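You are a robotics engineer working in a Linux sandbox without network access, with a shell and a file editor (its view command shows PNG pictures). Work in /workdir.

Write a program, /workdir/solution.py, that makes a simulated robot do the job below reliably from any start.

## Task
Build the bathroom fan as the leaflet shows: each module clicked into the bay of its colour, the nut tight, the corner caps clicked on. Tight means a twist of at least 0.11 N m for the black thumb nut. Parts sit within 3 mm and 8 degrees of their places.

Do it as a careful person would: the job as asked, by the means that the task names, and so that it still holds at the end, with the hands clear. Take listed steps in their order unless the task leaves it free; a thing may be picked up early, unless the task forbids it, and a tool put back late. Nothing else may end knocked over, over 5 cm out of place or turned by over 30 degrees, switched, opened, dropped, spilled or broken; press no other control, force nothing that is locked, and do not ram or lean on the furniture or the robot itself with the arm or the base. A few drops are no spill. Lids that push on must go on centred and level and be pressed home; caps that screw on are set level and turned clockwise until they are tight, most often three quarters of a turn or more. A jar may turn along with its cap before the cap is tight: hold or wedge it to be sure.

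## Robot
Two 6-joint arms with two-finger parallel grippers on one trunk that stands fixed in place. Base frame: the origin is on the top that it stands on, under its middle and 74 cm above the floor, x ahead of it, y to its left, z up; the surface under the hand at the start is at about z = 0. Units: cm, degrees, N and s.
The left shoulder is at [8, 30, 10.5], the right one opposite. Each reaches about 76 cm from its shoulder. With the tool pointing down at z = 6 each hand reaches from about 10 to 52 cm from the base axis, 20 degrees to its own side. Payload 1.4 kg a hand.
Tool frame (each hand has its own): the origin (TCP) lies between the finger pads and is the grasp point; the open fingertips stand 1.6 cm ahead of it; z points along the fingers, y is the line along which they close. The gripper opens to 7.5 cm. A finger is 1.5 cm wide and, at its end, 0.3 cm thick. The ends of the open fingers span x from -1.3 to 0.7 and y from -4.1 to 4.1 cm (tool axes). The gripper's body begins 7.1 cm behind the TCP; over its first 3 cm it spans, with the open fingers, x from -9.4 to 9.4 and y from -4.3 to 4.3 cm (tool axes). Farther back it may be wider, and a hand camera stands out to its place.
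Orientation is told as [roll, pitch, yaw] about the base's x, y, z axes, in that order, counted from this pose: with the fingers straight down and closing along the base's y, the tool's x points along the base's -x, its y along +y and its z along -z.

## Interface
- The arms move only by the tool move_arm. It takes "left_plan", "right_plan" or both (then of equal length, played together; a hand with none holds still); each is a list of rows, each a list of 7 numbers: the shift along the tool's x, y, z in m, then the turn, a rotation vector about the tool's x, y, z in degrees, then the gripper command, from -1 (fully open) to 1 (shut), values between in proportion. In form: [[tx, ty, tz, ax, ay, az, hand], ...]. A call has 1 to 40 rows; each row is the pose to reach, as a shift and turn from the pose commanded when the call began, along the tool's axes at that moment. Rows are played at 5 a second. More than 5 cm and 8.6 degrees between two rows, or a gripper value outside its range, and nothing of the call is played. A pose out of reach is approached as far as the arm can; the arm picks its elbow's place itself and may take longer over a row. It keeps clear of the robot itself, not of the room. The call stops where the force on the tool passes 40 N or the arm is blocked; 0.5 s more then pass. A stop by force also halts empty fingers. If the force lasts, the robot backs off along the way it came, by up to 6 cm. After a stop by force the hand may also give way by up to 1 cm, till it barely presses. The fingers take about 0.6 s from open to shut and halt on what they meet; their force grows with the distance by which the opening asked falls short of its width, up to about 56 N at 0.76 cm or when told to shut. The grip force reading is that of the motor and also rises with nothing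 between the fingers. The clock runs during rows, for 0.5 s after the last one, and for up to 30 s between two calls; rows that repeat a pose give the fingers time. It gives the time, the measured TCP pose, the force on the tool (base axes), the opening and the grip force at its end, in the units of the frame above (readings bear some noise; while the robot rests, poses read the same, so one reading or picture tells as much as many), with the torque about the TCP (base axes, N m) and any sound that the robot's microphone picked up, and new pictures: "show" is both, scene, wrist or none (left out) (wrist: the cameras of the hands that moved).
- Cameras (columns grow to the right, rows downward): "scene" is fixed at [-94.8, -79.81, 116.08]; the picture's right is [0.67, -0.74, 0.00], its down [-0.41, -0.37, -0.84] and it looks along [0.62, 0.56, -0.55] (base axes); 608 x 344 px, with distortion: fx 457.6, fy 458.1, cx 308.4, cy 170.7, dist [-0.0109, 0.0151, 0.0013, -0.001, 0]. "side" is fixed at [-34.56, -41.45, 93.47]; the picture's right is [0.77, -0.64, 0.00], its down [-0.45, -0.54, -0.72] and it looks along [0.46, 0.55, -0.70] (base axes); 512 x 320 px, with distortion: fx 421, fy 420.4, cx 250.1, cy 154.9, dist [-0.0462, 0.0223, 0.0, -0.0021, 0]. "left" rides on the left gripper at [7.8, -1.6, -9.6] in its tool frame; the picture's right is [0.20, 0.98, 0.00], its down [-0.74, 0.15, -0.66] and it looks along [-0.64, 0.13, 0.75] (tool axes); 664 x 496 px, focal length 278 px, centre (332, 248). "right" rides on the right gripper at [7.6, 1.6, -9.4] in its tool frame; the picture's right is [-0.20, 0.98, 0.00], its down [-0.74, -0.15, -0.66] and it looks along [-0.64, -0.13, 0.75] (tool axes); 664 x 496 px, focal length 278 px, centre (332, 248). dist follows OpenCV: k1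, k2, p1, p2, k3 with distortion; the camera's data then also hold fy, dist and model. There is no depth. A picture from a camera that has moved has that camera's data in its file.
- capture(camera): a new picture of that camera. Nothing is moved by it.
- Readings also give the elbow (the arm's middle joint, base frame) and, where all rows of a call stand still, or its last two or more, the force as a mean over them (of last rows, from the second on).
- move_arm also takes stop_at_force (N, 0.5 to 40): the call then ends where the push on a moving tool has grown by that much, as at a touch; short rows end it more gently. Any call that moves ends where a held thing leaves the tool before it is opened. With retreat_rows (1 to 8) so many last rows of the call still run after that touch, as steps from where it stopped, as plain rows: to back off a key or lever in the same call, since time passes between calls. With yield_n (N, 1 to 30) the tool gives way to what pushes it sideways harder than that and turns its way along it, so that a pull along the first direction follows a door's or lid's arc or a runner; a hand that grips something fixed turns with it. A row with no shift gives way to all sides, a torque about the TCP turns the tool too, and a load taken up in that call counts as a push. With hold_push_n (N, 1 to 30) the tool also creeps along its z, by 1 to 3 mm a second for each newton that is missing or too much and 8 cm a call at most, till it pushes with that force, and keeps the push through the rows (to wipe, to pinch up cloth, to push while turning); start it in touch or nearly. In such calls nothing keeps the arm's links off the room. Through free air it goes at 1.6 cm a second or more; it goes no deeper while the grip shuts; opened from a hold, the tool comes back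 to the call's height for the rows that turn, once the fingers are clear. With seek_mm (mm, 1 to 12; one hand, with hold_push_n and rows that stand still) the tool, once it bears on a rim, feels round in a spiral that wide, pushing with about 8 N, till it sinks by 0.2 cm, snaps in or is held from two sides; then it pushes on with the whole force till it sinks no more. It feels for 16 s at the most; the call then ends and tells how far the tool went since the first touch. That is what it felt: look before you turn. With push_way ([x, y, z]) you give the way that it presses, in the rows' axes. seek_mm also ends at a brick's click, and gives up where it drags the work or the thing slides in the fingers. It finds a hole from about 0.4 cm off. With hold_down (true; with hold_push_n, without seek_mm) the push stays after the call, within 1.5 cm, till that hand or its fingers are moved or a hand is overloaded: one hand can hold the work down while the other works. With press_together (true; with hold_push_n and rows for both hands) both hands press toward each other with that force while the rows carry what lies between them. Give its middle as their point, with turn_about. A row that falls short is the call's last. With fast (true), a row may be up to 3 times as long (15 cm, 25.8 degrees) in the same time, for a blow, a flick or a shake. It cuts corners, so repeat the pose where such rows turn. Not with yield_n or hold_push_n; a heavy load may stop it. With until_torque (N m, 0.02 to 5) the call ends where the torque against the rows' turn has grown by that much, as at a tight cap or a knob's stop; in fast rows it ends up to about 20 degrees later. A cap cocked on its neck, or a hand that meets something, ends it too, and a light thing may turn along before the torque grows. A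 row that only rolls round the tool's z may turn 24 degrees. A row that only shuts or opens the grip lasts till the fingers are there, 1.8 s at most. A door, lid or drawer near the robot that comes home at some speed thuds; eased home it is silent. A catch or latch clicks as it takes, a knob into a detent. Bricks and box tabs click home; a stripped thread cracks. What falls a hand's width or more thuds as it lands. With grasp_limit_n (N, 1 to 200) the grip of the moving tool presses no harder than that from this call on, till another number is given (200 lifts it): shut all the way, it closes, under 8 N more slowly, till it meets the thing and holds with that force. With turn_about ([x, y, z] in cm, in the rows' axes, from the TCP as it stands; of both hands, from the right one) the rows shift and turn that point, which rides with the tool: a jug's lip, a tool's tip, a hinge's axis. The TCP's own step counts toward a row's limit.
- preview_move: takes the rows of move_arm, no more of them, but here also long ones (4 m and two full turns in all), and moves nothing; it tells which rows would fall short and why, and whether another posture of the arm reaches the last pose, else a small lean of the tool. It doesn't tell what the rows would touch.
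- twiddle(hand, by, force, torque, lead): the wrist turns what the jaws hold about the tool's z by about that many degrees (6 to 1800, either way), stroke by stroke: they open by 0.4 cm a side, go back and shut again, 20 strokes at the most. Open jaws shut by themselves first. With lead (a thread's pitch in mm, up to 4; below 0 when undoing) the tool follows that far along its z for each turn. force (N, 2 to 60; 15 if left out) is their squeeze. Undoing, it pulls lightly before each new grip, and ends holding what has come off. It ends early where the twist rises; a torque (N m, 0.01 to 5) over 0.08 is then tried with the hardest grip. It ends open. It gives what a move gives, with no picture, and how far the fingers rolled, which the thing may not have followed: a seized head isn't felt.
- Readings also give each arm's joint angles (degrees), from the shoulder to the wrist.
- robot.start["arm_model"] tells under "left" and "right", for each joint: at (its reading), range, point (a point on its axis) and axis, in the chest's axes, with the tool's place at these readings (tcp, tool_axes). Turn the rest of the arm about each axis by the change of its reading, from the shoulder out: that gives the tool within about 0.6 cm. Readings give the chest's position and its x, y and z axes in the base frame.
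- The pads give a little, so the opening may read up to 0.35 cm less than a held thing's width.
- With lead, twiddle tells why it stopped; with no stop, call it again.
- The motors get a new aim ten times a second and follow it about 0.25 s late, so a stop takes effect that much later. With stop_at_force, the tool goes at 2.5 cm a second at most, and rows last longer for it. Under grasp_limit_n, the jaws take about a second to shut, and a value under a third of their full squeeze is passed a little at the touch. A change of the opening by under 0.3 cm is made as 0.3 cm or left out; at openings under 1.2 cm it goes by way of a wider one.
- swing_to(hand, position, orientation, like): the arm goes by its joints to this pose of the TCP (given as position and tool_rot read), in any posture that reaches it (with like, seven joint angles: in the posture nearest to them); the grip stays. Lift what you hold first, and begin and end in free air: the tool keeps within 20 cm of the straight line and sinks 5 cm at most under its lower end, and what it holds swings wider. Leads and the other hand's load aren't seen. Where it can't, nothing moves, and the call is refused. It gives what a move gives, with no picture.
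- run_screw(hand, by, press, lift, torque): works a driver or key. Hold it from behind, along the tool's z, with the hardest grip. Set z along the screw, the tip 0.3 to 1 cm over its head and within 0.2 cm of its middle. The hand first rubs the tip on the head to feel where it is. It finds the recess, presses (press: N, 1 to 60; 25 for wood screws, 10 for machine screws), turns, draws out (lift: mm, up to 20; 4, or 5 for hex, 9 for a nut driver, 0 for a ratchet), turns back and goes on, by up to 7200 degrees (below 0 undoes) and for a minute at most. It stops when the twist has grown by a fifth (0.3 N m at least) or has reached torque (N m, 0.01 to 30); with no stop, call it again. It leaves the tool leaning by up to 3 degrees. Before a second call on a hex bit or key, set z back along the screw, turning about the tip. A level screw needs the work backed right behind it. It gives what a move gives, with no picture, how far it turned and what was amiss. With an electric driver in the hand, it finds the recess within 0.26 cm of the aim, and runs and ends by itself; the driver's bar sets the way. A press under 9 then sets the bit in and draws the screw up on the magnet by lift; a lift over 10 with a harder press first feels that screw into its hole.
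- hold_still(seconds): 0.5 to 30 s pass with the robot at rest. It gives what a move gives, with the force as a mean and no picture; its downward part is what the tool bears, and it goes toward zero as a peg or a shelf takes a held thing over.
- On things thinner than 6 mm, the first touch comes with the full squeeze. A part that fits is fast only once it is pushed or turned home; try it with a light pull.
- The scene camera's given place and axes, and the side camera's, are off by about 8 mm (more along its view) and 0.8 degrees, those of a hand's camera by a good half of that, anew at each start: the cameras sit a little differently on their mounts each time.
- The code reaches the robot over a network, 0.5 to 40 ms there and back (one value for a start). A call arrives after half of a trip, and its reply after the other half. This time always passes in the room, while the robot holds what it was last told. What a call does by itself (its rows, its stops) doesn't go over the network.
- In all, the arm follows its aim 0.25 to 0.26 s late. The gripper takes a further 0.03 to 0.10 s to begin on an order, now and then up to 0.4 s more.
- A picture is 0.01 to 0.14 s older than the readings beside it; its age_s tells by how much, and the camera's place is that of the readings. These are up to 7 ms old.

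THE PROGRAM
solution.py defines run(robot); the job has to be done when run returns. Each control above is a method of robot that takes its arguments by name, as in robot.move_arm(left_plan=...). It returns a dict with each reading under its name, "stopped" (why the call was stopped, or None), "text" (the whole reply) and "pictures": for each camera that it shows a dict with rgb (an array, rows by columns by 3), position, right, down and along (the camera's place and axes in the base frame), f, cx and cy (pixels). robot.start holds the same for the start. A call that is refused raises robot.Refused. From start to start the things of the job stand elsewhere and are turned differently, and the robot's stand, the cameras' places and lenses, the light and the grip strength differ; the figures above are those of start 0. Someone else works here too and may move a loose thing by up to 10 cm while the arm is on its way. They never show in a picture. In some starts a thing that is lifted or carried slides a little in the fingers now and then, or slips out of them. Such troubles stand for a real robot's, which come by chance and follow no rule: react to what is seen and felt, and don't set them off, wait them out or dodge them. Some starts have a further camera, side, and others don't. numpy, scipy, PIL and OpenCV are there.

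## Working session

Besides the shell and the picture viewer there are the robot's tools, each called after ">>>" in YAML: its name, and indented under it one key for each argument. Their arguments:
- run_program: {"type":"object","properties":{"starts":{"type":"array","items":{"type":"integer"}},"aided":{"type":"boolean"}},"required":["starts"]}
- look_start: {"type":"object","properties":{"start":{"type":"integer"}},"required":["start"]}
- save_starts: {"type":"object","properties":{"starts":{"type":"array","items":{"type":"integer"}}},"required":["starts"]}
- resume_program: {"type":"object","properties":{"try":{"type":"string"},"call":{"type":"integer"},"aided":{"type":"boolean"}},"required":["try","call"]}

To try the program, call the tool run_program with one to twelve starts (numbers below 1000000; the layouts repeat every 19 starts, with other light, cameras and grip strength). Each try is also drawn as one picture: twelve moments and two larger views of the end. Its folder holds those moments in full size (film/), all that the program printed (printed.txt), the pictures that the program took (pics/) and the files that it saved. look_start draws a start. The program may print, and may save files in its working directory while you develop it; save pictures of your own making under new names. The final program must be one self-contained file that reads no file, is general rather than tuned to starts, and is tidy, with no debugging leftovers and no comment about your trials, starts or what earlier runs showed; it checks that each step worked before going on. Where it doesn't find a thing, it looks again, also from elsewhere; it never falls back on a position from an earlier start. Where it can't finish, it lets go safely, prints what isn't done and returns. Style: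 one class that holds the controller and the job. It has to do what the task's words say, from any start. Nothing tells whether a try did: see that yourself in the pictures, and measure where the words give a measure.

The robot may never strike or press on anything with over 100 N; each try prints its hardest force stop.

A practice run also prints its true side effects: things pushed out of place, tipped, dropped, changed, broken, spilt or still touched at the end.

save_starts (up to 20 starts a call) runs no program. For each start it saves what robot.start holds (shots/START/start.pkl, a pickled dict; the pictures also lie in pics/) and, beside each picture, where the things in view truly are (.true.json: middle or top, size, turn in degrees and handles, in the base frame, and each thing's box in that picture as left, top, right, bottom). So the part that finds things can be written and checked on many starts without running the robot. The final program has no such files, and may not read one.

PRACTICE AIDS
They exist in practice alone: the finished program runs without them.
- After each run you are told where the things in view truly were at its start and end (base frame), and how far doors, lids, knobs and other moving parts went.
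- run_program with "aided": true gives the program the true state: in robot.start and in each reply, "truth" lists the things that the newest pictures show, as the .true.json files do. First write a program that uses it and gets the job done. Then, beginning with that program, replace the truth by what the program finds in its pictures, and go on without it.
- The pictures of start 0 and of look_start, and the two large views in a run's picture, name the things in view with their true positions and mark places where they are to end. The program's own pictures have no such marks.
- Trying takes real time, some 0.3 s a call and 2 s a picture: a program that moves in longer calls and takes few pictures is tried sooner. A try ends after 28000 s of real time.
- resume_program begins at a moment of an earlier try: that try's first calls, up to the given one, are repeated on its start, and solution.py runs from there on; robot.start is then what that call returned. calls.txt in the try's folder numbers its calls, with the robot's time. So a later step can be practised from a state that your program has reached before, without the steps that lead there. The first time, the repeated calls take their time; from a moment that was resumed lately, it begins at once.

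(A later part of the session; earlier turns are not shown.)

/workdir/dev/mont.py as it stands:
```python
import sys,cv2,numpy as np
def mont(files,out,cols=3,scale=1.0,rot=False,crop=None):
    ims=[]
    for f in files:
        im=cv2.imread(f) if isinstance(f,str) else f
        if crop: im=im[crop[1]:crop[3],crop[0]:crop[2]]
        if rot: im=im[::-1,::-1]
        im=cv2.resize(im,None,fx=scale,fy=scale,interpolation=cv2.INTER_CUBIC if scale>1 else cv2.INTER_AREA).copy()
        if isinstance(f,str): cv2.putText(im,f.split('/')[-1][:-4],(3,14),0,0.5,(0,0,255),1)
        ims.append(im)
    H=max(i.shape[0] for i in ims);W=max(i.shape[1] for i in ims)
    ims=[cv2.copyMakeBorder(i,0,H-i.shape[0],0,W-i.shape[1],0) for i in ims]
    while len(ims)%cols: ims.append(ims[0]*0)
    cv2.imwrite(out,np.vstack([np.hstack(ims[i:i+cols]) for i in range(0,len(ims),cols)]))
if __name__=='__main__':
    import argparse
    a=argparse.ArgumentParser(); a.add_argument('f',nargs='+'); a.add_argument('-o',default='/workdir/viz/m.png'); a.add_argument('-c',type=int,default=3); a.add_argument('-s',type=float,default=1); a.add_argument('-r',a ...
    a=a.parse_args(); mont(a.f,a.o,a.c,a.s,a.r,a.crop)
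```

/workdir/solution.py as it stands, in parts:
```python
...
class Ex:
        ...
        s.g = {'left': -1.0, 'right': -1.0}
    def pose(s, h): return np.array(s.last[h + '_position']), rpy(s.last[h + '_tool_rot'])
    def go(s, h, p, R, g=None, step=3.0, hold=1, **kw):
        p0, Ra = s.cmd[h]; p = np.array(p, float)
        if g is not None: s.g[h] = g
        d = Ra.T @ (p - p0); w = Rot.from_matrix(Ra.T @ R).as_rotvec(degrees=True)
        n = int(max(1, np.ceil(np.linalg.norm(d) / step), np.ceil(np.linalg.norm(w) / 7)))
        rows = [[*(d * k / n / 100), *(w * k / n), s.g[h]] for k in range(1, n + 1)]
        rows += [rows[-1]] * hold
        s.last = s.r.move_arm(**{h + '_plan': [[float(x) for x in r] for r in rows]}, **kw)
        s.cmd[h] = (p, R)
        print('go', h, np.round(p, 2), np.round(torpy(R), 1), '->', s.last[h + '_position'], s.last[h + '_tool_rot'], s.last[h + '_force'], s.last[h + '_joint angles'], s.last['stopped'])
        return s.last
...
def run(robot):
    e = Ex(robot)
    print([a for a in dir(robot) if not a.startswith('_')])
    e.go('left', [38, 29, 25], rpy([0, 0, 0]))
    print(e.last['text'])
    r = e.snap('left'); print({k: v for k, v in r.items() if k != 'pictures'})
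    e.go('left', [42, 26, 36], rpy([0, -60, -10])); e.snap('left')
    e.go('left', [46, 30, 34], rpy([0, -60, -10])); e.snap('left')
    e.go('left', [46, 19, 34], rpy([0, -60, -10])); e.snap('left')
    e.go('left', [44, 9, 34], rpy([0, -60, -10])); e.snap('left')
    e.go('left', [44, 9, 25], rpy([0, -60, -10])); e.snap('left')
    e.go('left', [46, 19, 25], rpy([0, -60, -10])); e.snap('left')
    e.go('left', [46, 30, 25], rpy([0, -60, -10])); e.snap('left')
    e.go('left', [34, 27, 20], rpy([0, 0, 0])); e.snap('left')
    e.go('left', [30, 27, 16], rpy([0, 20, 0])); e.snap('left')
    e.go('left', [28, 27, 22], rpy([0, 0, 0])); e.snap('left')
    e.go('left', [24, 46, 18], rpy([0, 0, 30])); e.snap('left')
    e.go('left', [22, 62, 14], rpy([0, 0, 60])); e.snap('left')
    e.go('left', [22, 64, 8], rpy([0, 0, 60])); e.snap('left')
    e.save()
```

View /workdir/viz/m.png

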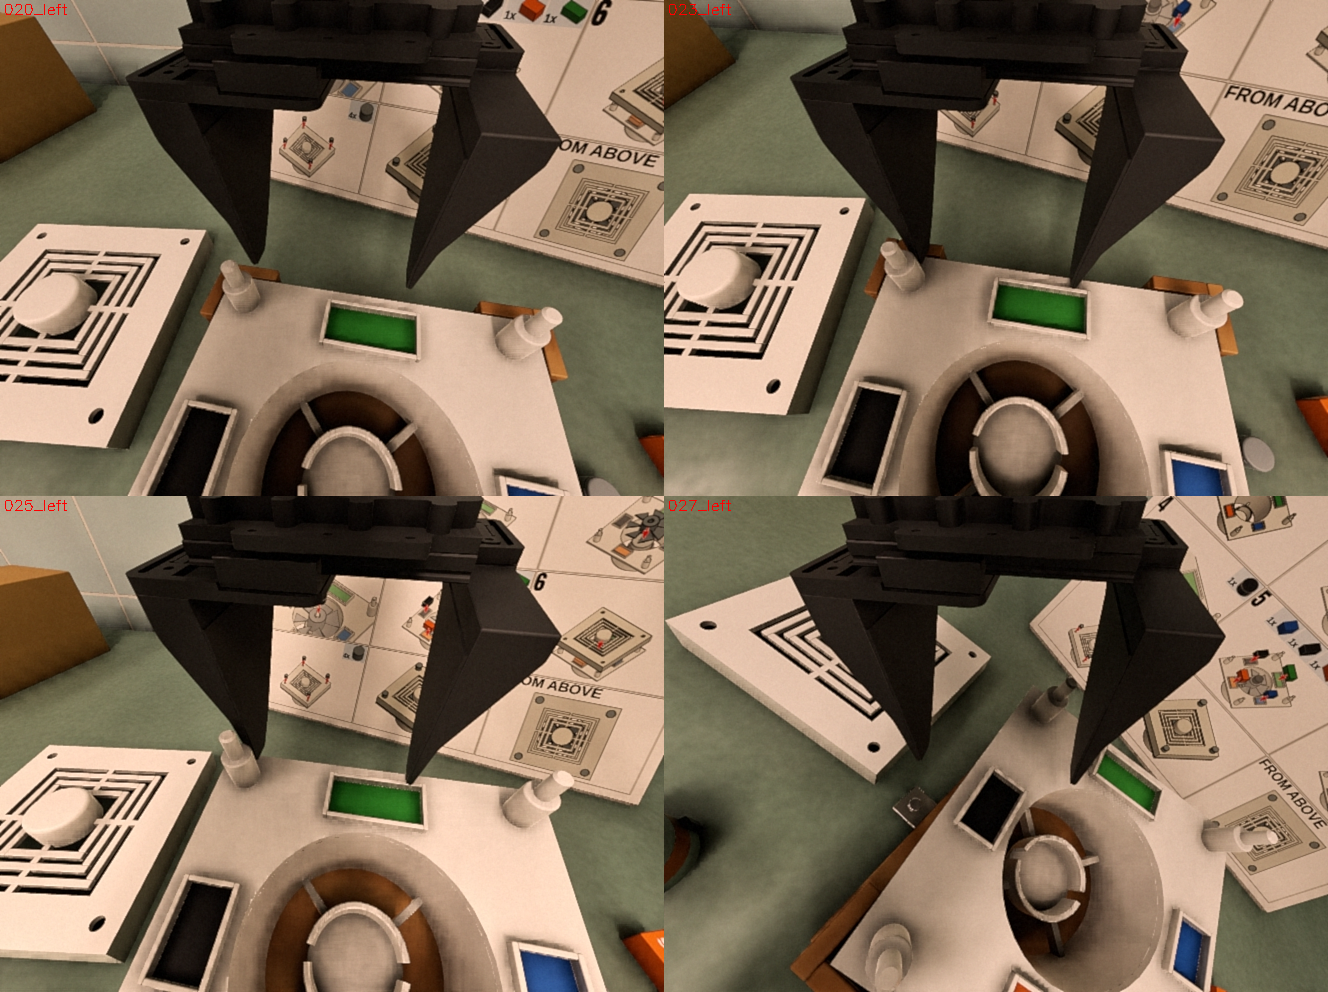

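```bash
cd /workdir; cat > dev/kin.py <<'EOF'
import numpy as np, cv2, pickle
from scipy.spatial.transform import Rotation as Rot
R0 = np.diag([-1.0, 1.0, -1.0])
def rpy(r): return Rot.from_euler('xyz', r, degrees=True).as_matrix() @ R0
def torpy(R): return Rot.from_matrix(R @ R0).as_euler('xyz', degrees=True)
def rx(a): c,s=np.cos(np.radians(a)),np.sin(np.radians(a)); return np.array([[1,0,0],[0,c,-s],[0,s,c]])
def ry(a): c,s=np.cos(np.radians(a)),np.sin(np.radians(a)); return np.array([[c,0,s],[0,1,0],[-s,0,c]])
def rz(a): c,s=np.cos(np.radians(a)),np.sin(np.radians(a)); return np.array([[c,-s,0],[s,c,0],[0,0,1]])
def canon(h, a):
    s = 1 if h == 'left' else -1
    return np.array([-s*a[0], a[1], a[3], a[4], s*(a[5]-90), s*a[6]])
EOF
python3 - <<'EOF'
import sys; sys.path.insert(0,'dev')
from kin import *
np.set_printoptions(precision=3,suppress=True)
for s in (0,5,9):
  d=pickle.load(open(f'shots/{s}/start.pkl','rb'))
  for h in ('left','right'):
    m=d['arm_model'][h]; q=canon(h,m['at']); P=np.array(m['point']); 
    B=rz(q[0]); A2=B@ry(q[1]); A3=A2@ry(q[2]); A4=A3@ry(q[3]-180); A5=A4@rx(q[4]); R=A5@rz(q[5])@R0
    print(h,B.T@(P[1]-P[0]),A2.T@(P[3]-P[1]),A3.T@(P[4]-P[3]),A4.T@(P[5]-P[4]),A5.T@(P[6]-P[5]),R.T@(np.array(m['tcp'])-P[6]),np.abs(R.T-np.array(m['tool_axes'])).max())
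    c=d['pictures'][h]; Rc=np.array([c['right'],c['down'],c['along']]).T
    print('   cam',R.T@(c['position']-np.array(d[h+'_position'])),(R.T@Rc).T.ravel())
EOF
```

```text
left [ 2.    -0.003  4.09 ] [-0.003  0.005 26.401] [-6.001  0.001 24.502] [ 3.953  0.002 -7.401] [-3.956 -0.009 -3.53 ] [ 4.395  0.007 13.097] 6.807847372085861e-05
   cam [ 7.836 -1.685 -9.566] [ 0.202  0.98  -0.    -0.74   0.152 -0.655 -0.642  0.132  0.755]
right [2.004 0.003 4.09 ] [-0.005 -0.006 26.398] [-6.008  0.003 24.499] [ 3.95  -0.007 -7.406] [-3.946  0.007 -3.524] [ 4.406 -0.001 13.102] 8.200633786443253e-05
   cam [ 7.551  1.487 -9.347] [-0.204  0.979  0.    -0.74  -0.154 -0.655 -0.642 -0.134  0.755]
left [ 2.    -0.001  4.09 ] [-0.007 -0.002 26.406] [-5.997  0.002 24.502] [ 3.952  0.007 -7.396] [-3.943 -0.009 -3.536] [ 4.401  0.008 13.097] 0.00010389682735340022
   cam [ 7.895 -1.607 -9.568] [ 0.202  0.979  0.    -0.739  0.152 -0.656 -0.643  0.132  0.754]
right [ 2.002 -0.001  4.09 ] [-0.005  0.007 26.399] [-5.998 -0.001 24.499] [ 3.955 -0.012 -7.397] [-3.951  0.001 -3.528] [ 4.406  0.009 13.1  ] 0.00015280666765112136
   cam [ 7.915  1.574 -9.598] [-0.204  0.979  0.001 -0.739 -0.153 -0.657 -0.643 -0.134  0.754]
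left [ 2.    -0.003  4.09 ] [ 0.003 -0.004 26.406] [-5.99   0.006 24.495] [ 3.949  0.002 -7.392] [-3.95  0.   -3.53] [ 4.397 -0.001 13.102] 0.0001392596042386748
   cam [ 7.811 -1.58  -9.554] [ 0.202  0.979  0.    -0.739  0.153 -0.656 -0.643  0.133  0.754]
right [2.001 0.004 4.09 ] [ 0.002 -0.005 26.402] [-6.004  0.002 24.5  ] [ 3.949 -0.003 -7.407] [-3.952  0.004 -3.523] [ 4.404 -0.002 13.103] 0.00020352339550642508
   cam [ 7.863  1.715 -9.634] [-0.203  0.979 -0.    -0.739 -0.153 -0.656 -0.643 -0.133  0.755]
```

```bash
cd /workdir; cat >> dev/kin.py <<'EOF'
BASE = {'left': np.array([6., 30, 10.5]), 'right': np.array([6., -30, 10.5])}
TOOL = np.array([4.4, 0, 16.63])
def limits(h):
    b = (-173, 148) if h == 'left' else (-148, 173)
    return np.array([b, (-88, 118), (2, 175), (-88, 88), (-88, 88), (-118, 118)], float)
def fk(h, q):
    B = rz(q[0]); A2 = B @ ry(q[1]); A3 = A2 @ ry(q[2]); A4 = A3 @ ry(q[3] - 180)
    R = A4 @ rx(q[4]) @ rz(q[5]) @ R0
    W = BASE[h] + 2 * B[:, 0] + 26.4 * A2[:, 2] + A3 @ [-6, 0, 24.5] - 7.4 * A4[:, 2]
    return W + R @ TOOL, R
def ik(h, p, R):
    W = np.asarray(p) - R @ TOOL - BASE[h]
    b = np.degrees(np.arctan2(W[1], W[0]))
    M = rz(-b) @ R @ R0
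    w = np.degrees(np.arcsin(np.clip(-M[1, 2], -1, 1))); t = np.arctan2(M[0, 2], M[2, 2]); r = np.degrees(np.arctan2(M[1, 0], M[1, 1]))
    u = np.hypot(W[0], W[1]) - 2 + 7.4 * np.sin(t); v = W[2] + 7.4 * np.cos(t)
    L2 = np.hypot(6, 24.5); c = (u * u + v * v - 26.4 ** 2 - L2 ** 2) / (2 * 26.4 * L2)
    if abs(c) > 1: return None
    e = np.arccos(c)
    q2 = np.degrees(np.arctan2(u, v) - np.arctan2(L2 * np.sin(e), 26.4 + L2 * c)); q4 = np.degrees(e + np.arctan2(6, 24.5))
    return np.array([b, q2, q4, np.degrees(t) + 180 - q2 - q4, w, r])
def margin(h, q):
    if q is None: return -99
    L = limits(h); return min((q - L[:, 0]).min(), (L[:, 1] - q).min())
def radial(h, p, tilt=0, spin=0, lean=0):
    b = np.degrees(np.arctan2(p[1] - BASE[h][1], p[0] - BASE[h][0]))
    return rz(b) @ ry(-tilt) @ rx(lean) @ rz(spin) @ R0
class Ex:
    def __init__(s, robot):
        s.r = robot; s.last = robot.start; s.log = []; s.moves = []
        s.cmd = {h: s.pose(h) for h in ('left', 'right')}
        s.g = {'left': -1.0, 'right': -1.0}
    def pose(s, h): return np.array(s.last[h + '_position']), rpy(s.last[h + '_tool_rot'])
    def go(s, h, p, R, g=None, step=3.0, hold=1, quiet=False, line=False, **kw):
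        p0, Ra = s.cmd[h]; p = np.array(p, float)
        if g is not None: s.g[h] = g
        qa, qb = ik(h, p0, Ra), ik(h, p, R)
        if margin(h, qb) < 2.5:
            print('UNREACHABLE', h, p, qb); return None
        n = 1
        while True:
            if line:
                w = Rot.from_matrix(Ra.T @ R).as_rotvec()
                P = [(p0 + (p - p0) * k / n, Ra @ Rot.from_rotvec(w * k / n).as_matrix()) for k in range(n + 1)]
            else: P = [fk(h, qa + (qb - qa) * k / n) for k in range(n + 1)]
            if all(np.linalg.norm(a[0] - b[0]) < step and Rot.from_matrix(a[1].T @ b[1]).magnitude() < np.radians(7.5) for a, b in zip(P, P[1:])): break
            n += 1
        rows = [[*(Ra.T @ (x - p0) / 100), *Rot.from_matrix(Ra.T @ M).as_rotvec(degrees=True), s.g[h]] for x, M in P[1:]]
        rows += [rows[-1]] * hold
        s.last = s.r.move_arm(**{h + '_plan': [[float(x) for x in r] for r in rows]}, **kw)
        s.cmd[h] = (p, R)
        t = s.last['text']
        if 'commanded pose is now the measured' in t: s.cmd[h] = s.pose(h)
        qm = ik(h, *s.pose(h))
        s.moves.append((h, qb, qm, {k: v for k, v in s.last.items() if k != 'truth'}))
        extra = [l for l in t.split('\n') if not l.startswith(('left_', 'right_', 'chest', 'clock', 'left joints', 'right joints'))]
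        if not quiet or extra: print('go', h, np.round(p, 1), 'dp', np.round(s.pose(h)[0] - p, 2), 'dq', np.round(qm - qb, 2), s.last[h + '_force'], s.last[h+'_width'], extra or '')
        return s.last
    def snap(s, h, tag=''):
        r = s.r.capture(camera=h)
        s.log.append((tag, h, dict(s.last), r))
        return r
    def save(s): pickle.dump((s.log, s.moves), open('log.pkl', 'wb'))
EOF
cat > dev/ex2.py <<'EOF'
def run(robot):
    e = Ex(robot); h = 'left'
    def v(p, tilt=0, spin=0, lean=0, tag='', h='left', g=None):
        if e.go(h, p, radial(h, p, tilt, spin, lean), g=g): e.snap(h, tag)
    v([39, 28, 20], 15, tag='H')
    v([34, 25, 16], 5, tag='H')
    v([29, 25, 16], 0, tag='H')
    v([25, 25, 16], 0, tag='H')
    v([30, 25, 24], 20, tag='H')
    v([26.5, 32, 16], 0, 70, tag='H')
    v([26.5, 18, 16], 0, -70, tag='H')
    v([22, 19, 16], 0, -100, tag='H')
    v([31, 20, 16], 5, -30, 15, tag='H')
    v([31, 30, 16], 5, 30, -15, tag='H')
    v([29, 25, 14], 0, tag='H', g=1)
    v([29, 25, 14], 0, tag='H', g=0.5)
    v([29, 25, 14], 0, tag='H', g=0)
    v([29, 25, 14], 0, tag='H', g=-1)
    v([38, 50, 17], 15, 0, tag='G')
    v([36, 50, 8], 0, 0, tag='G')
    v([32.7, 47.2, 7], 0, -30, tag='G')
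    v([22, 52, 15], 0, 0, tag='M')
    v([18.5, 47, 12], 0, 0, tag='M')
    v([15.5, 46, 11], 0, 40, tag='M')
    v([22, 65, 12], 10, 0, tag='I')
    v([22, 66, 6], 0, 0, tag='I')
    v([20.5, 65, 5], 0, 30, tag='I')
    v([20.5, 65, 4], -15, 0, tag='I')
    v([22, 60, 16], 10, 0, tag='I')
    v([25, 35, 16], 0, 0, tag='H')
    v([20, 12, 16], 0, 0, tag='P')
    v([9, 12, 12], 0, 0, tag='P')
    v([8.5, 13, 4], 0, 0, tag='P')
    v([12, 4, 4], 0, 0, tag='P')
    v([19, 4, 4], 0, 0, tag='P')
    v([32, 4, 4], 0, 0, tag='P')
    v([30, 4, 10], 0, 0, tag='P')
    v([30, -20, 12], 0, 0, tag='P', h='right')
    v([31, -10, 4], 0, 0, tag='P', h='right')
    v([19, -7, 4], 0, 0, tag='P', h='right')
    v([25, -22, 12], 0, 0, tag='P', h='right')
    v([28, -14, 8], 50, 0, tag='X', h='right')
    v([30, 4, 12], 0, 90, tag='P')
    e.snap('right', 'X')
    e.snap('scene'); e.snap('side')
    e.save()
EOF
cat dev/kin.py dev/ex2.py > solution.py
python3 - <<'EOF'
import sys; sys.path.insert(0,'dev')
from kin import *
np.set_printoptions(precision=2,suppress=True)
log=pickle.load(open('runs/002_start0/log.pkl','rb'))
for tag,h,l,r in log[:4]:
    q=ik(h,l[h+'_position'],rpy(l[h+'_tool_rot'])); print(q,canon(h,l[h+'_joint angles']), fk(h,q)[0]-l[h+'_position'])
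# dry run
class Rb:
    start=pickle.load(open('shots/0/start.pkl','rb'))
    def move_arm(s,**k): 
        assert len(list(k.values())[0])<=40
        return s.start
    def capture(s,**k): return {}
import io,contextlib
src=open('solution.py').read().replace('e.save()','pass'); g={}; exec(src,g)
f=io.StringIO()
with contextlib.redirect_stdout(f): g['run'](Rb())
print([l for l in f.getvalue().split('\n') if 'UNRE' in l])
EOF
```

```text
[-0.71 25.09 68.83 85.78 -0.5   0.61] [-0.7 25.1 68.8 85.8 -0.5  0.7] [-0.  0.  0.]
[ -3.16 -16.07 104.51  32.61  -5.49  -2.7 ] [ -3.1 -16.1 104.6  32.6  -5.5  -2.7] [-0.  0. -0.]
[  4.86  -9.45 104.77  26.71 -12.52  -6.94] [  4.9  -9.5 104.8  26.7 -12.5  -6.9] [0. 0. 0.]
[-16.09  -6.88 102.69  25.12   4.99   3.28] [-16.1  -6.9 102.7  25.1   4.9   3.3] [ 0.  0. -0.]
['UNREACHABLE left [22. 19. 16.] [-47.59 -16.98 110.97  86.01  -0.   -86.92]', 'UNREACHABLE left [20.5 65.   4. ] [67.5  53.17 51.16 90.67 -0.   -0.  ]']
```

>>> run_program:
  starts: [0]
  aided: true

```text
start 0: the program ran to its end; ended at 73 s after 77 calls; force stops 0; side effects: none; picture: runs/003_start0/film.png
truly, at the start (base frame, cm): fan motor middle [15.5, 42.9, 3.6], turned 175.0 degrees; grey impeller middle [20.5, 63.3, 1.2], turned 104.0 degrees; fan grille middle [32.7, 47.2, 1.9], turned -83.0 degrees; green timer module middle [18.1, -9.2, 0.9], turned -92.0 degrees; orange terminal block middle [30.6, 6.7, 0.9], turned 16.0 degrees; black capacitor middle [11.6, 6.5, 0.9], turned -110.0 degrees; blue damp sensor middle [29.2, -12.7, 0.9], turned -71.0 degrees; black thumb nut middle [7.8, 16.1, 0.7], turned 176.0 degrees; grey corner cap middle [18.1, 6.4, 0.7], turned -106.0 degrees; grey corner cap middle [26.0, 1.7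, 0.7], turned 71.0 degrees; grey corner cap middle [30.5, 2.7, 0.7], turned -82.0 degrees; grey corner cap middle [28.5, 11.9, 0.7], turned 161.0 degrees; fan carton middle [52.0, -27.0, 8.5], turned -99.0 degrees; fan housing middle [26.5, 25.0, 5.9], turned -90.0 degrees; leaflet middle [57.6, 18.7, 13.3], turned -103.0 degrees
truly, at the end (base frame, cm): fan motor middle [15.5, 42.9, 3.6], turned 175.0 degrees; grey impeller middle [20.5, 63.3, 1.2], turned 104.0 degrees; fan grille middle [32.7, 47.2, 1.9], turned -83.0 degrees; green timer module middle [18.1, -9.2, 0.9], turned -92.0 degrees; orange terminal block middle [30.6, 6.7, 0.9], turned 16.0 degrees; black capacitor middle [11.6, 6.5, 0.9], turned -110.0 degrees; blue damp sensor middle [29.2, -12.7, 0.9], turned -71.0 degrees; black thumb nut middle [7.8, 16.1, 0.7], turned 176.0 degrees; grey corner cap middle [18.1, 6.4, 0.7], turned -106.0 degrees; grey corner cap middle [26.0, 1.7, 0.7], turned 71.0 degrees; grey corner cap middle [30.5, 2.7, 0.7], turned -82.0 degrees; grey corner cap middle [28.5, 11.9, 0.7], turned 161.0 degrees; fan carton middle [52.0, -27.0, 8.5], turned -99.0 degrees; fan housing middle [26.5, 25.0, 5.9], turned -90.0 degrees; leaflet middle [57.6, 18.7, 13.3], turned -103.0 degrees
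 [-0.02  0.05  0.07] dq [-0.26  0.45 -0.5   0.4   0.37 -0.24] [1.0, 2.3, 1.5] 7.5 
go left [22. 65. 12.] dp [-0.18 -0.31  0.23] dq [ 0.03 -0.74  0.55  0.29  0.18  0.43] [-1.3, -2.8, -1.9] 7.5 
go left [22. 66.  6.] dp [-0.03 -0.29  0.31] dq [-0.27 -1.45  1.59 -0.73  0.4   0.33] [-1.4, -4.5, -1.3] 7.5 
go left [20.5 65.   5. ] dp [-0.03 -0.18 -0.3 ] dq [-0.22  0.55 -0.08  0.33  0.27 -0.48] [1.6, 4.4, 0.8] 7.5 
UNREACHABLE left [20.5 65.   4. ] [ 6.74964715e+01  5.31715544e+01  5.11623850e+01  9.06660606e+01
 -2.07420607e-16 -2.03905958e-16]
go left [22. 60. 16.] dp [ 0.07  0.23 -0.58] dq [ 0.1   1.03 -0.   -0.33  0.08  0.47] [0.5, 1.5, -1.3] 7.5 
go left [25. 35. 16.] dp [ 0.35 -0.12 -0.08] dq [-0.22  0.37 -0.2  -0.48 -0.3   0.57] [2.3, 0.7, 0.9] 7.5 
go left [20. 12. 16.] dp [-0.17 -0.17  0.01] dq [-0.16 -0.12  0.06 -0.15 -0.4   0.78] [-0.9, 0.2, -0.3] 7.5 
go left [ 9. 12. 12.] dp [-0.06 -0.08  0.01] dq [ 0.14  0.61 -0.44  0.32 -0.3   0.39] [1.1, -3.0, 0.8] 7.5 
go left [ 8.5 13.   4. ] dp [-0.2  -0.15  0.38] dq [-0.17 -0.45 -0.61  0.66 -0.29  1.1 ] [0.5, -0.3, 2.0] 7.5 
go left [12.  4.  4.] dp [-0.08  0.14 -0.1 ] dq [ 0.05 -0.25  0.54 -0.29 -0.3  -0.24] [-1.2, 4.3, -1.5] 7.5 
go left [19.  4.  4.] dp [-0.01  0.07  0.13] dq [ 0.03 -0.5   0.29 -0.09 -0.1  -0.49] [-1.7, 2.5, -0.2] 7.5 
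go left [32.  4.  4.] dp [ 0.   -0.02  0.15] dq [-0.15 -0.93  0.96 -0.93  0.19 -0.35] [-3.8, 3.3, -0.6] 7.5 
go left [30.  4. 10.] dp [ 0.02  0.07 -0.69] dq [ 0.05  0.84  0.47 -0.41  0.1  -0.06] [2.2, -1.9, -1.5] 7.5 
go right [ 30. -20.  12.] dp [ 0.13 -0.18 -0.15] dq [-0.51  0.86 -0.49  0.43  0.   -0.21] [3.2, 1.2, 0.7] 7.5 
go right [ 31. -10.   4.] dp [ 0.08 -5.39  4.43] dq [-8.49 -8.41  0.95  7.46  0.1   0.03] [-3.1, -2.1, -1.2] 7.5 ['right hand out of reach, approached as far as the arm can: row 3 (row 3: the arm would meet the other arm; short by 1.2 cm and 2.0 degrees)']
go right [19. -7.  4.] dp [12.09 -8.39  4.43] dq [-30.36   3.11 -14.24  11.03   0.1    0.04] [-1.8, -1.3, -0.7] 7.5 ['right hand out of reach, approached as far as the arm can: row 1 (row 1: the arm would meet the other arm; short by 2.6 cm and 4.0 degrees)']
go right [ 25. -22.  12.] dp [ 3.97 -8.93  3.59] dq [-25.64   6.25 -14.06   8.73  -0.24  -3.49] [0.5, 0.1, -1.7] 7.5 
go right [ 28. -14.   8.] dp [  7.56 -11.7    4.22] dq [-26.94   6.07 -12.72   7.18  -2.05  -2.26] [1.5, -0.4, 1.7] 7.5 
go left [30.  4. 12.] dp [ 0.   -0.14 -0.4 ] dq [-0.26  0.75 -0.12 -0.15  0.16 -0.25] [2.2, -2.5, 1.3] 7.5
```

```bash
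cd /workdir; cut -c1-150 runs/003_start0/printed.txt | head -20; python3 - <<'EOF'
import sys; sys.path.insert(0,'dev')
from mont import mont
import pickle,cv2
log,mv=pickle.load(open('runs/003_start0/log.pkl','rb'))
ims=[]
for i,(tag,h,l,r) in enumerate(log):
    im=r['pictures'][h]['rgb'][:,:,::-1]
    if h in('left','right'): im=im[::-1,::-1]
    im=im.copy(); cv2.putText(im,f'{i}{tag}',(3,25),0,0.9,(0,0,255),2); ims.append(im)
print(len(ims))
mont(ims[:20],'viz/m.png',5,0.55); mont(ims[20:],'viz/m2.png',5,0.55)
EOF
```

```text
go left [39. 28. 20.] dp [ 0.03  0.14 -0.64] dq [ 0.45  0.8   0.46 -0.07 -0.3   0.41] [-2.7, 2.1, -4.1] 7.5 
go left [34. 25. 16.] dp [ 0.08 -0.11 -0.18] dq [ 0.09  0.53 -0.16  0.03 -0.37  0.43] [3.8, -0.8, 1.4] 7.5 
go left [29. 25. 16.] dp [ 0.22 -0.08 -0.07] dq [ 0.17  0.31 -0.19 -0.31 -0.3   0.2 ] [2.8, 0.1, 2.0] 7.5 
go left [25. 25. 16.] dp [ 0.18 -0.14 -0.02] dq [ 0.07  0.53 -0.41 -0.03 -0.3   0.37] [2.6, 0.2, 1.7] 7.5 
go left [30. 25. 24.] dp [-0.08 -0.09 -0.55] dq [-0.11  0.8   0.46  0.33 -0.17  0.08] [0.7, -0.3, -1.3] 7.5 
go left [26.5 32.  16. ] dp [ 0.22  0.11 -0.02] dq [-0.27  0.39 -0.36 -0.29  0.43 -0.4 ] [2.1, -0.7, 0.8] 7.5 
go left [26.5 18.  16. ] dp [-0.21  0.19 -0.09] dq [ 0.38 -0.21  0.37  0.17 -0.42  0.46] [-1.4, 2.6, -2.6] 7.5 
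UNREACHABLE left [22. 19. 16.] [-47.58694708 -16.9781484  110.96832538  86.00982302  -0.
 -86.92157591]
go left [31. 20. 16.] dp [-0.44  0.04 -0.1 ] dq [-0.24 -0.6   0.85  0.13 -0.49 -0.4 ] [-2.1, 1.8, -1.2] 7.5 
go left [31. 30. 16.] dp [ 0.01  0.03 -0.13] dq [-0.37  0.38 -0.2   0.12  0.56 -0.42] [3.0, -0.2, 1.1] 7.5 
go left [29. 25. 14.] dp [ 0.07 -0.04  0.02] dq [ 0.22  0.62 -0.6   0.48 -0.3   0.35] [2.6, -1.3, 0.0] 0.0 
go left [29. 25. 14.] dp [ 0.06 -0.07  0.02] dq [ 0.21  0.61 -0.59  0.47 -0.4   0.35] [2.3, 0.0, 1.6] 1.9 
go left [29. 25. 14.] dp [ 0.06 -0.07  0.02] dq [ 0.21  0.61 -0.59  0.47 -0.4   0.35] [2.4, 0.8, 0.9] 3.7 
go left [29. 25. 14.] dp [ 0.05 -0.07  0.02] dq [ 0.21  0.59 -0.56  0.47 -0.4   0.35] [2.7, 0.3, 0.4] 7.5 
go left [38. 50. 17.] dp [-0.26  0.    0.2 ] dq [-0.1  -0.44  0.14  0.3   0.65 -0.2 ] [1.3, -0.9, -0.1] 7.5 
go left [36. 50.  8.] dp [ 0.08 -0.09  0.53] dq [-0.42 -0.74 -0.2   0.24  0.5   0.03] [3.4, 2.7, 1.5] 7.5 
go left [32.7 47.2  7. ] dp [-0.26  0.25 -0.15] dq [ 0.59  0.57 -0.3   0.45  0.13  0.23] [2.7, 1.6, 0.1] 7.5 
go left [22. 52. 15.] dp [ 0.   -0.09 -0.67] dq [-0.43  0.53  1.06 -0.7   0.41 -0.44] [-0.2, 0.2, -1.4] 7.5 
go left [18.5 47.  12. ] dp [-0.08  0.25  0.02] dq [ 0.15  0.79 -0.7   0.4   0.4  -0.52] [1.1, 2.8, 1.0] 7.5 
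40
```

View /workdir/viz/m.png

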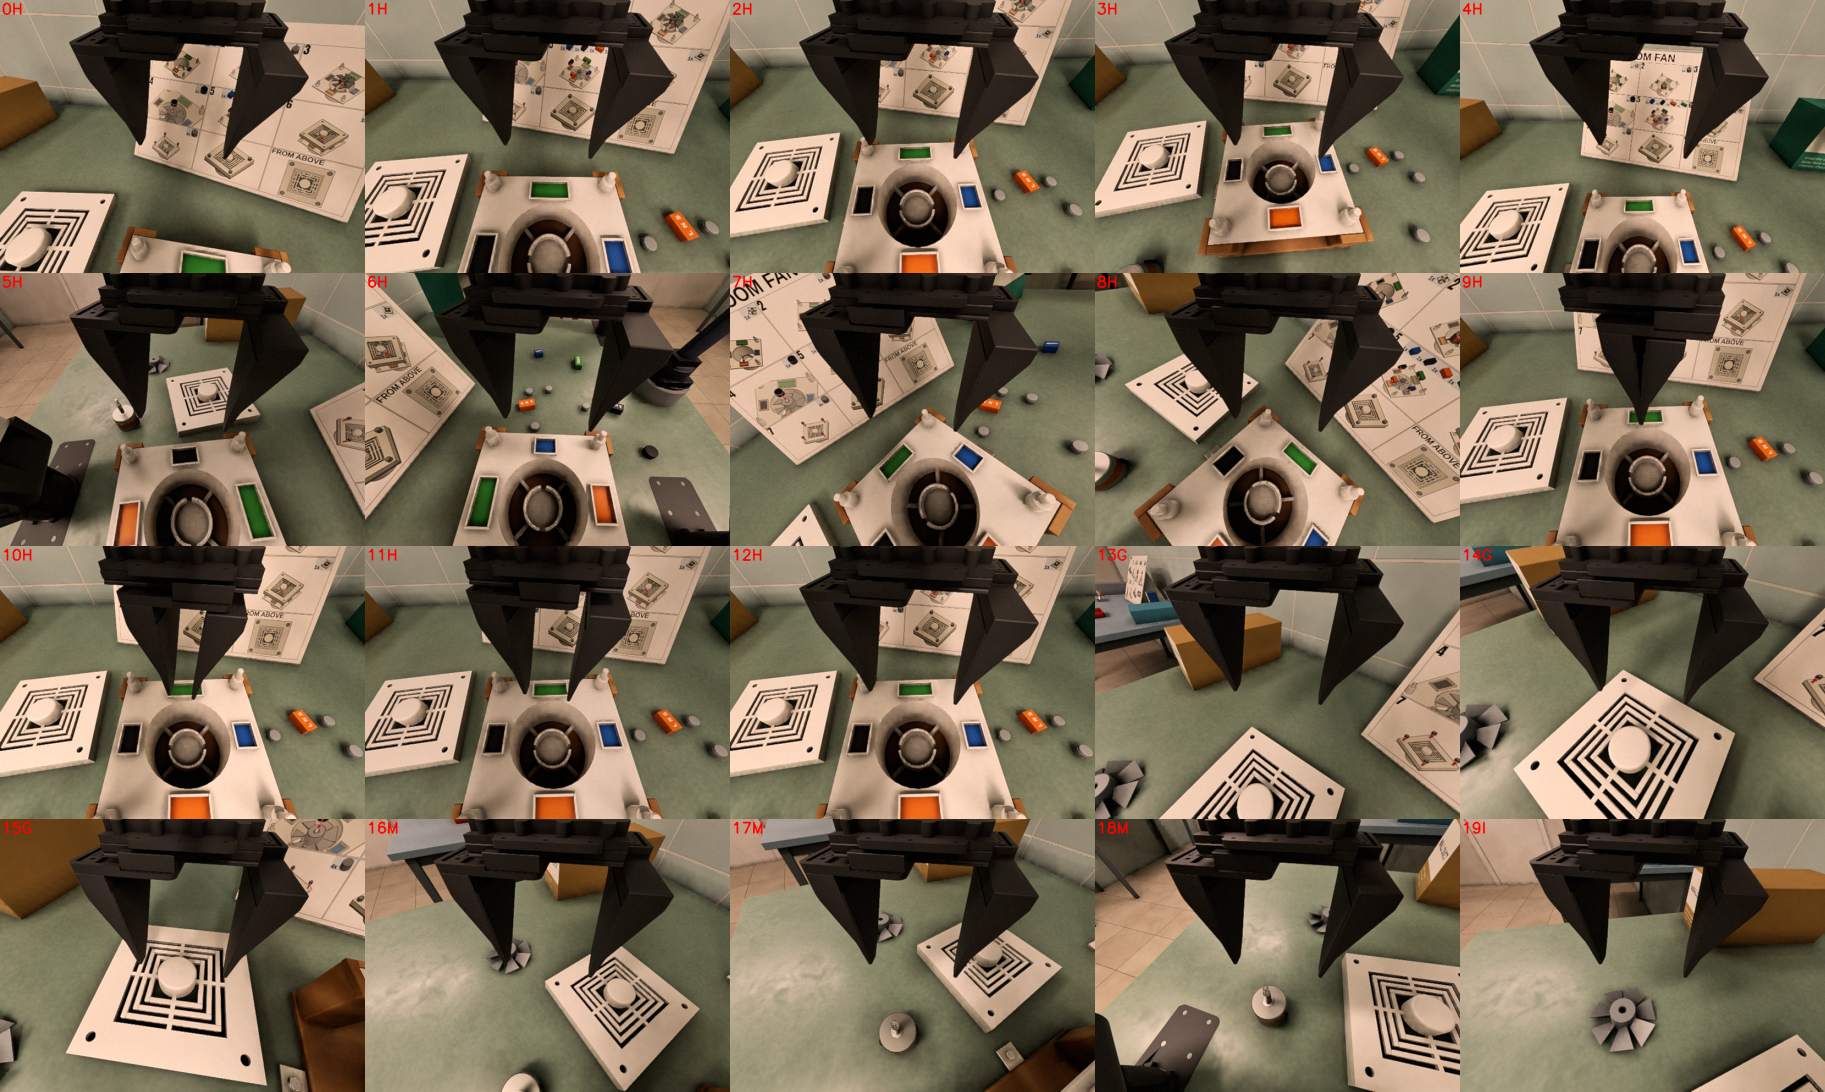

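View /workdir/viz/m2.png

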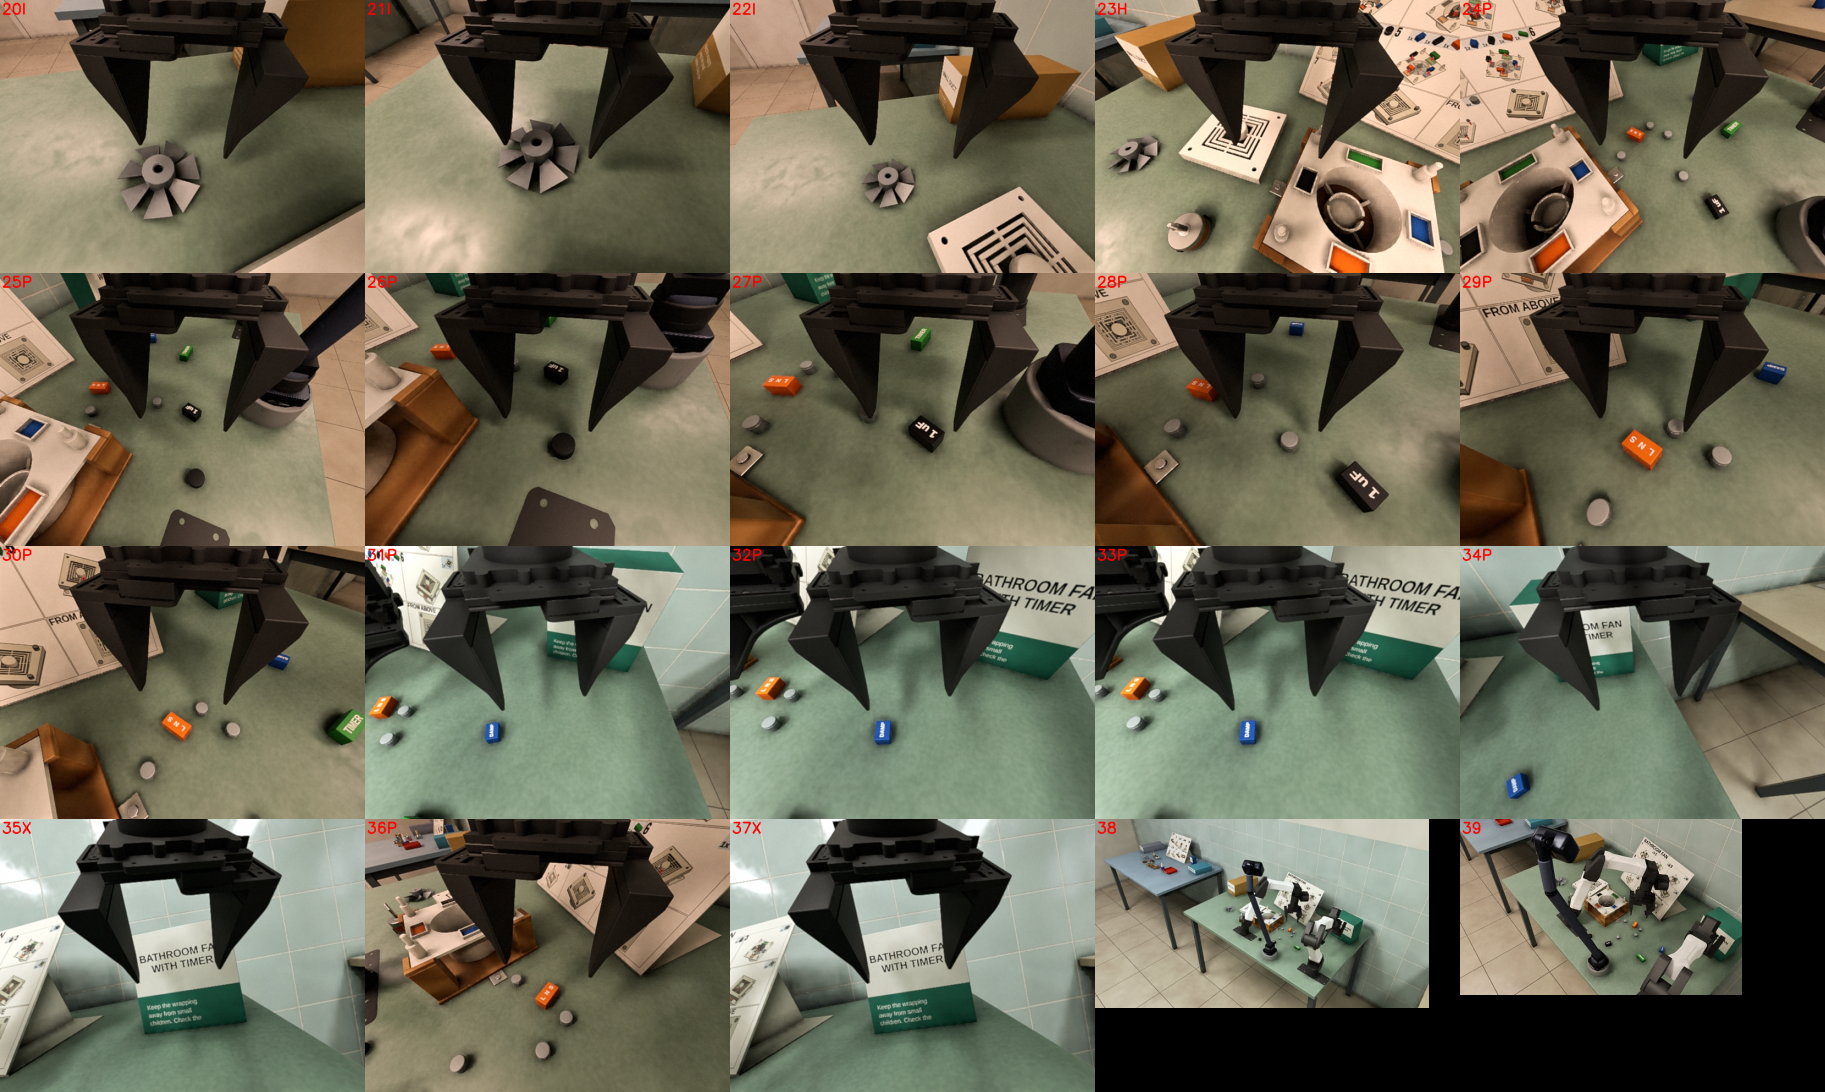

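```bash
cd /workdir; cat > dev/crop.py <<'EOF'
import sys; sys.path.insert(0,'/workdir/dev')
from mont import mont
import pickle,cv2,numpy as np
def load(run):
    log=pickle.load(open(f'/workdir/runs/{run}/log.pkl','rb'))[0]
    return [r['pictures'][h] for tag,h,l,r in log]
def crop(im,cx,cy,w,sc,gamma=1.0,label=''):
    """cx,cy in the picture turned upright"""
    im=im[::-1,::-1,::-1]
    im=cv2.copyMakeBorder(im,200,200,200,200,0)
    c=im[cy-w+200:cy+w+200,cx-w+200:cx+w+200]
    c=cv2.resize(c,None,fx=sc,fy=sc,interpolation=cv2.INTER_CUBIC)
    c=(255*(c/255.)**gamma).astype(np.uint8).copy()
    cv2.putText(c,label,(3,14),0,0.5,(0,0,255),1)
    return c
EOF
python3 - <<'EOF'
import sys; sys.path.insert(0,'dev')
from crop import *
P=load('003_start0')
L=[(17,305,385,50),(18,315,335,50),(23,170,420,50),(5,220,255,50),(20,288,330,80),(21,315,285,80),(26,360,315,33),(29,255,435,33),(29,470,335,33),(28,485,390,50),(29,330,320,50),(2,338,378,50)]
mont([crop(P[i]['rgb'],x,y,w,200/w,0.7,str(i)) for i,x,y,w in L],'viz/m.png',4)
im=P[12]['rgb'][::-1,::-1,::-1][220:,140:560]
cv2.imwrite('viz/m2.png',cv2.resize(im,None,fx=3,fy=3,interpolation=cv2.INTER_CUBIC))
EOF
```

```text
(no output)
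```

View /workdir/viz/m.png

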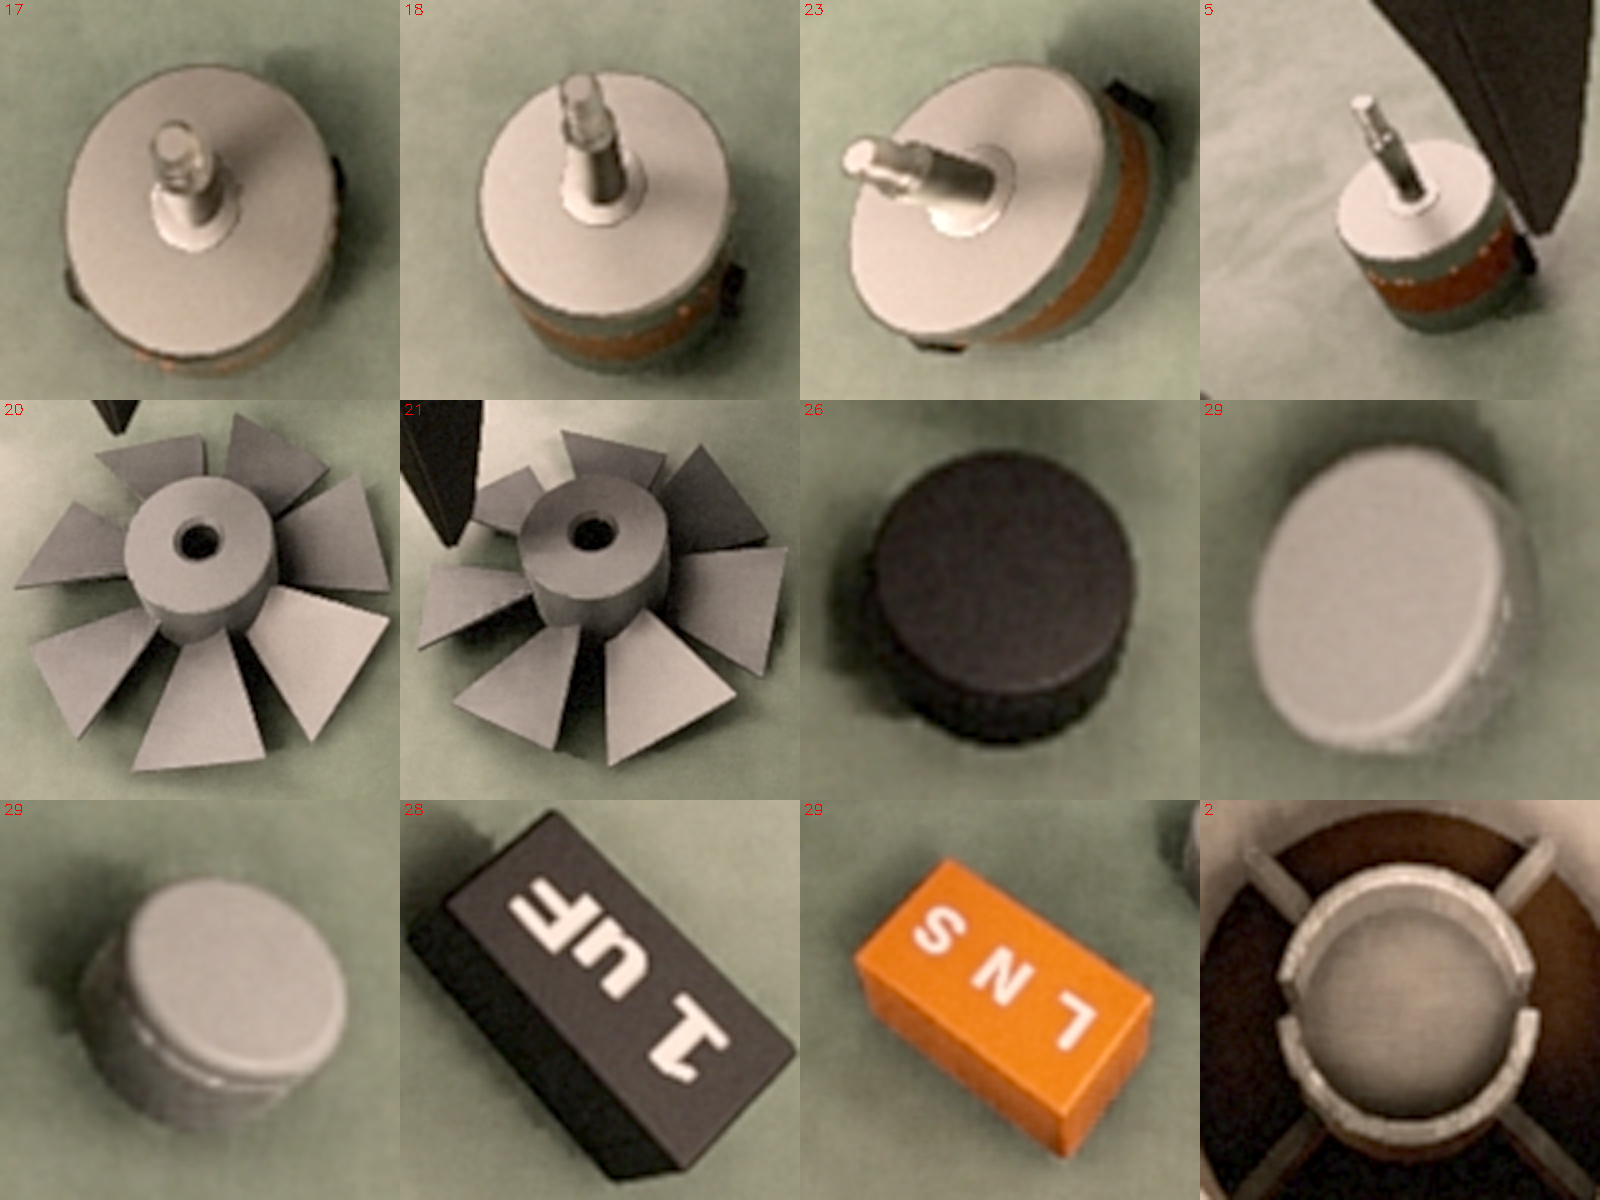

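View /workdir/viz/m2.png

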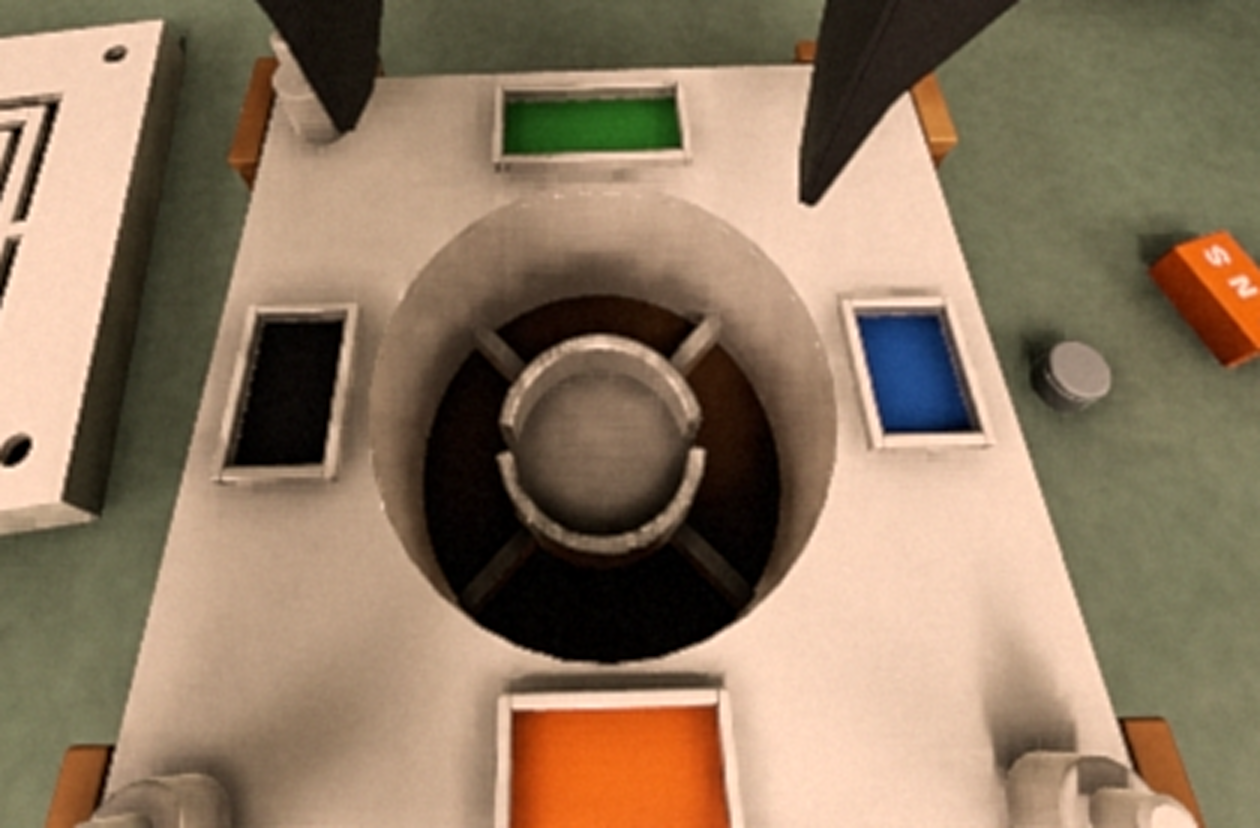

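```bash
cd /workdir; python3 - <<'EOF'
import sys; sys.path.insert(0,'dev')
from crop import *
P=load('003_start0')
def grid(i,x0,y0,x1,y1,s):
    im=P[i]['rgb'][::-1,::-1,::-1][y0:y1,x0:x1]
    im=cv2.resize(im,None,fx=s,fy=s,interpolation=cv2.INTER_CUBIC).copy()
    return im
cv2.imwrite('viz/m.png',grid(3,180,200,520,480,4))
EOF
```

```text
(no output)
```

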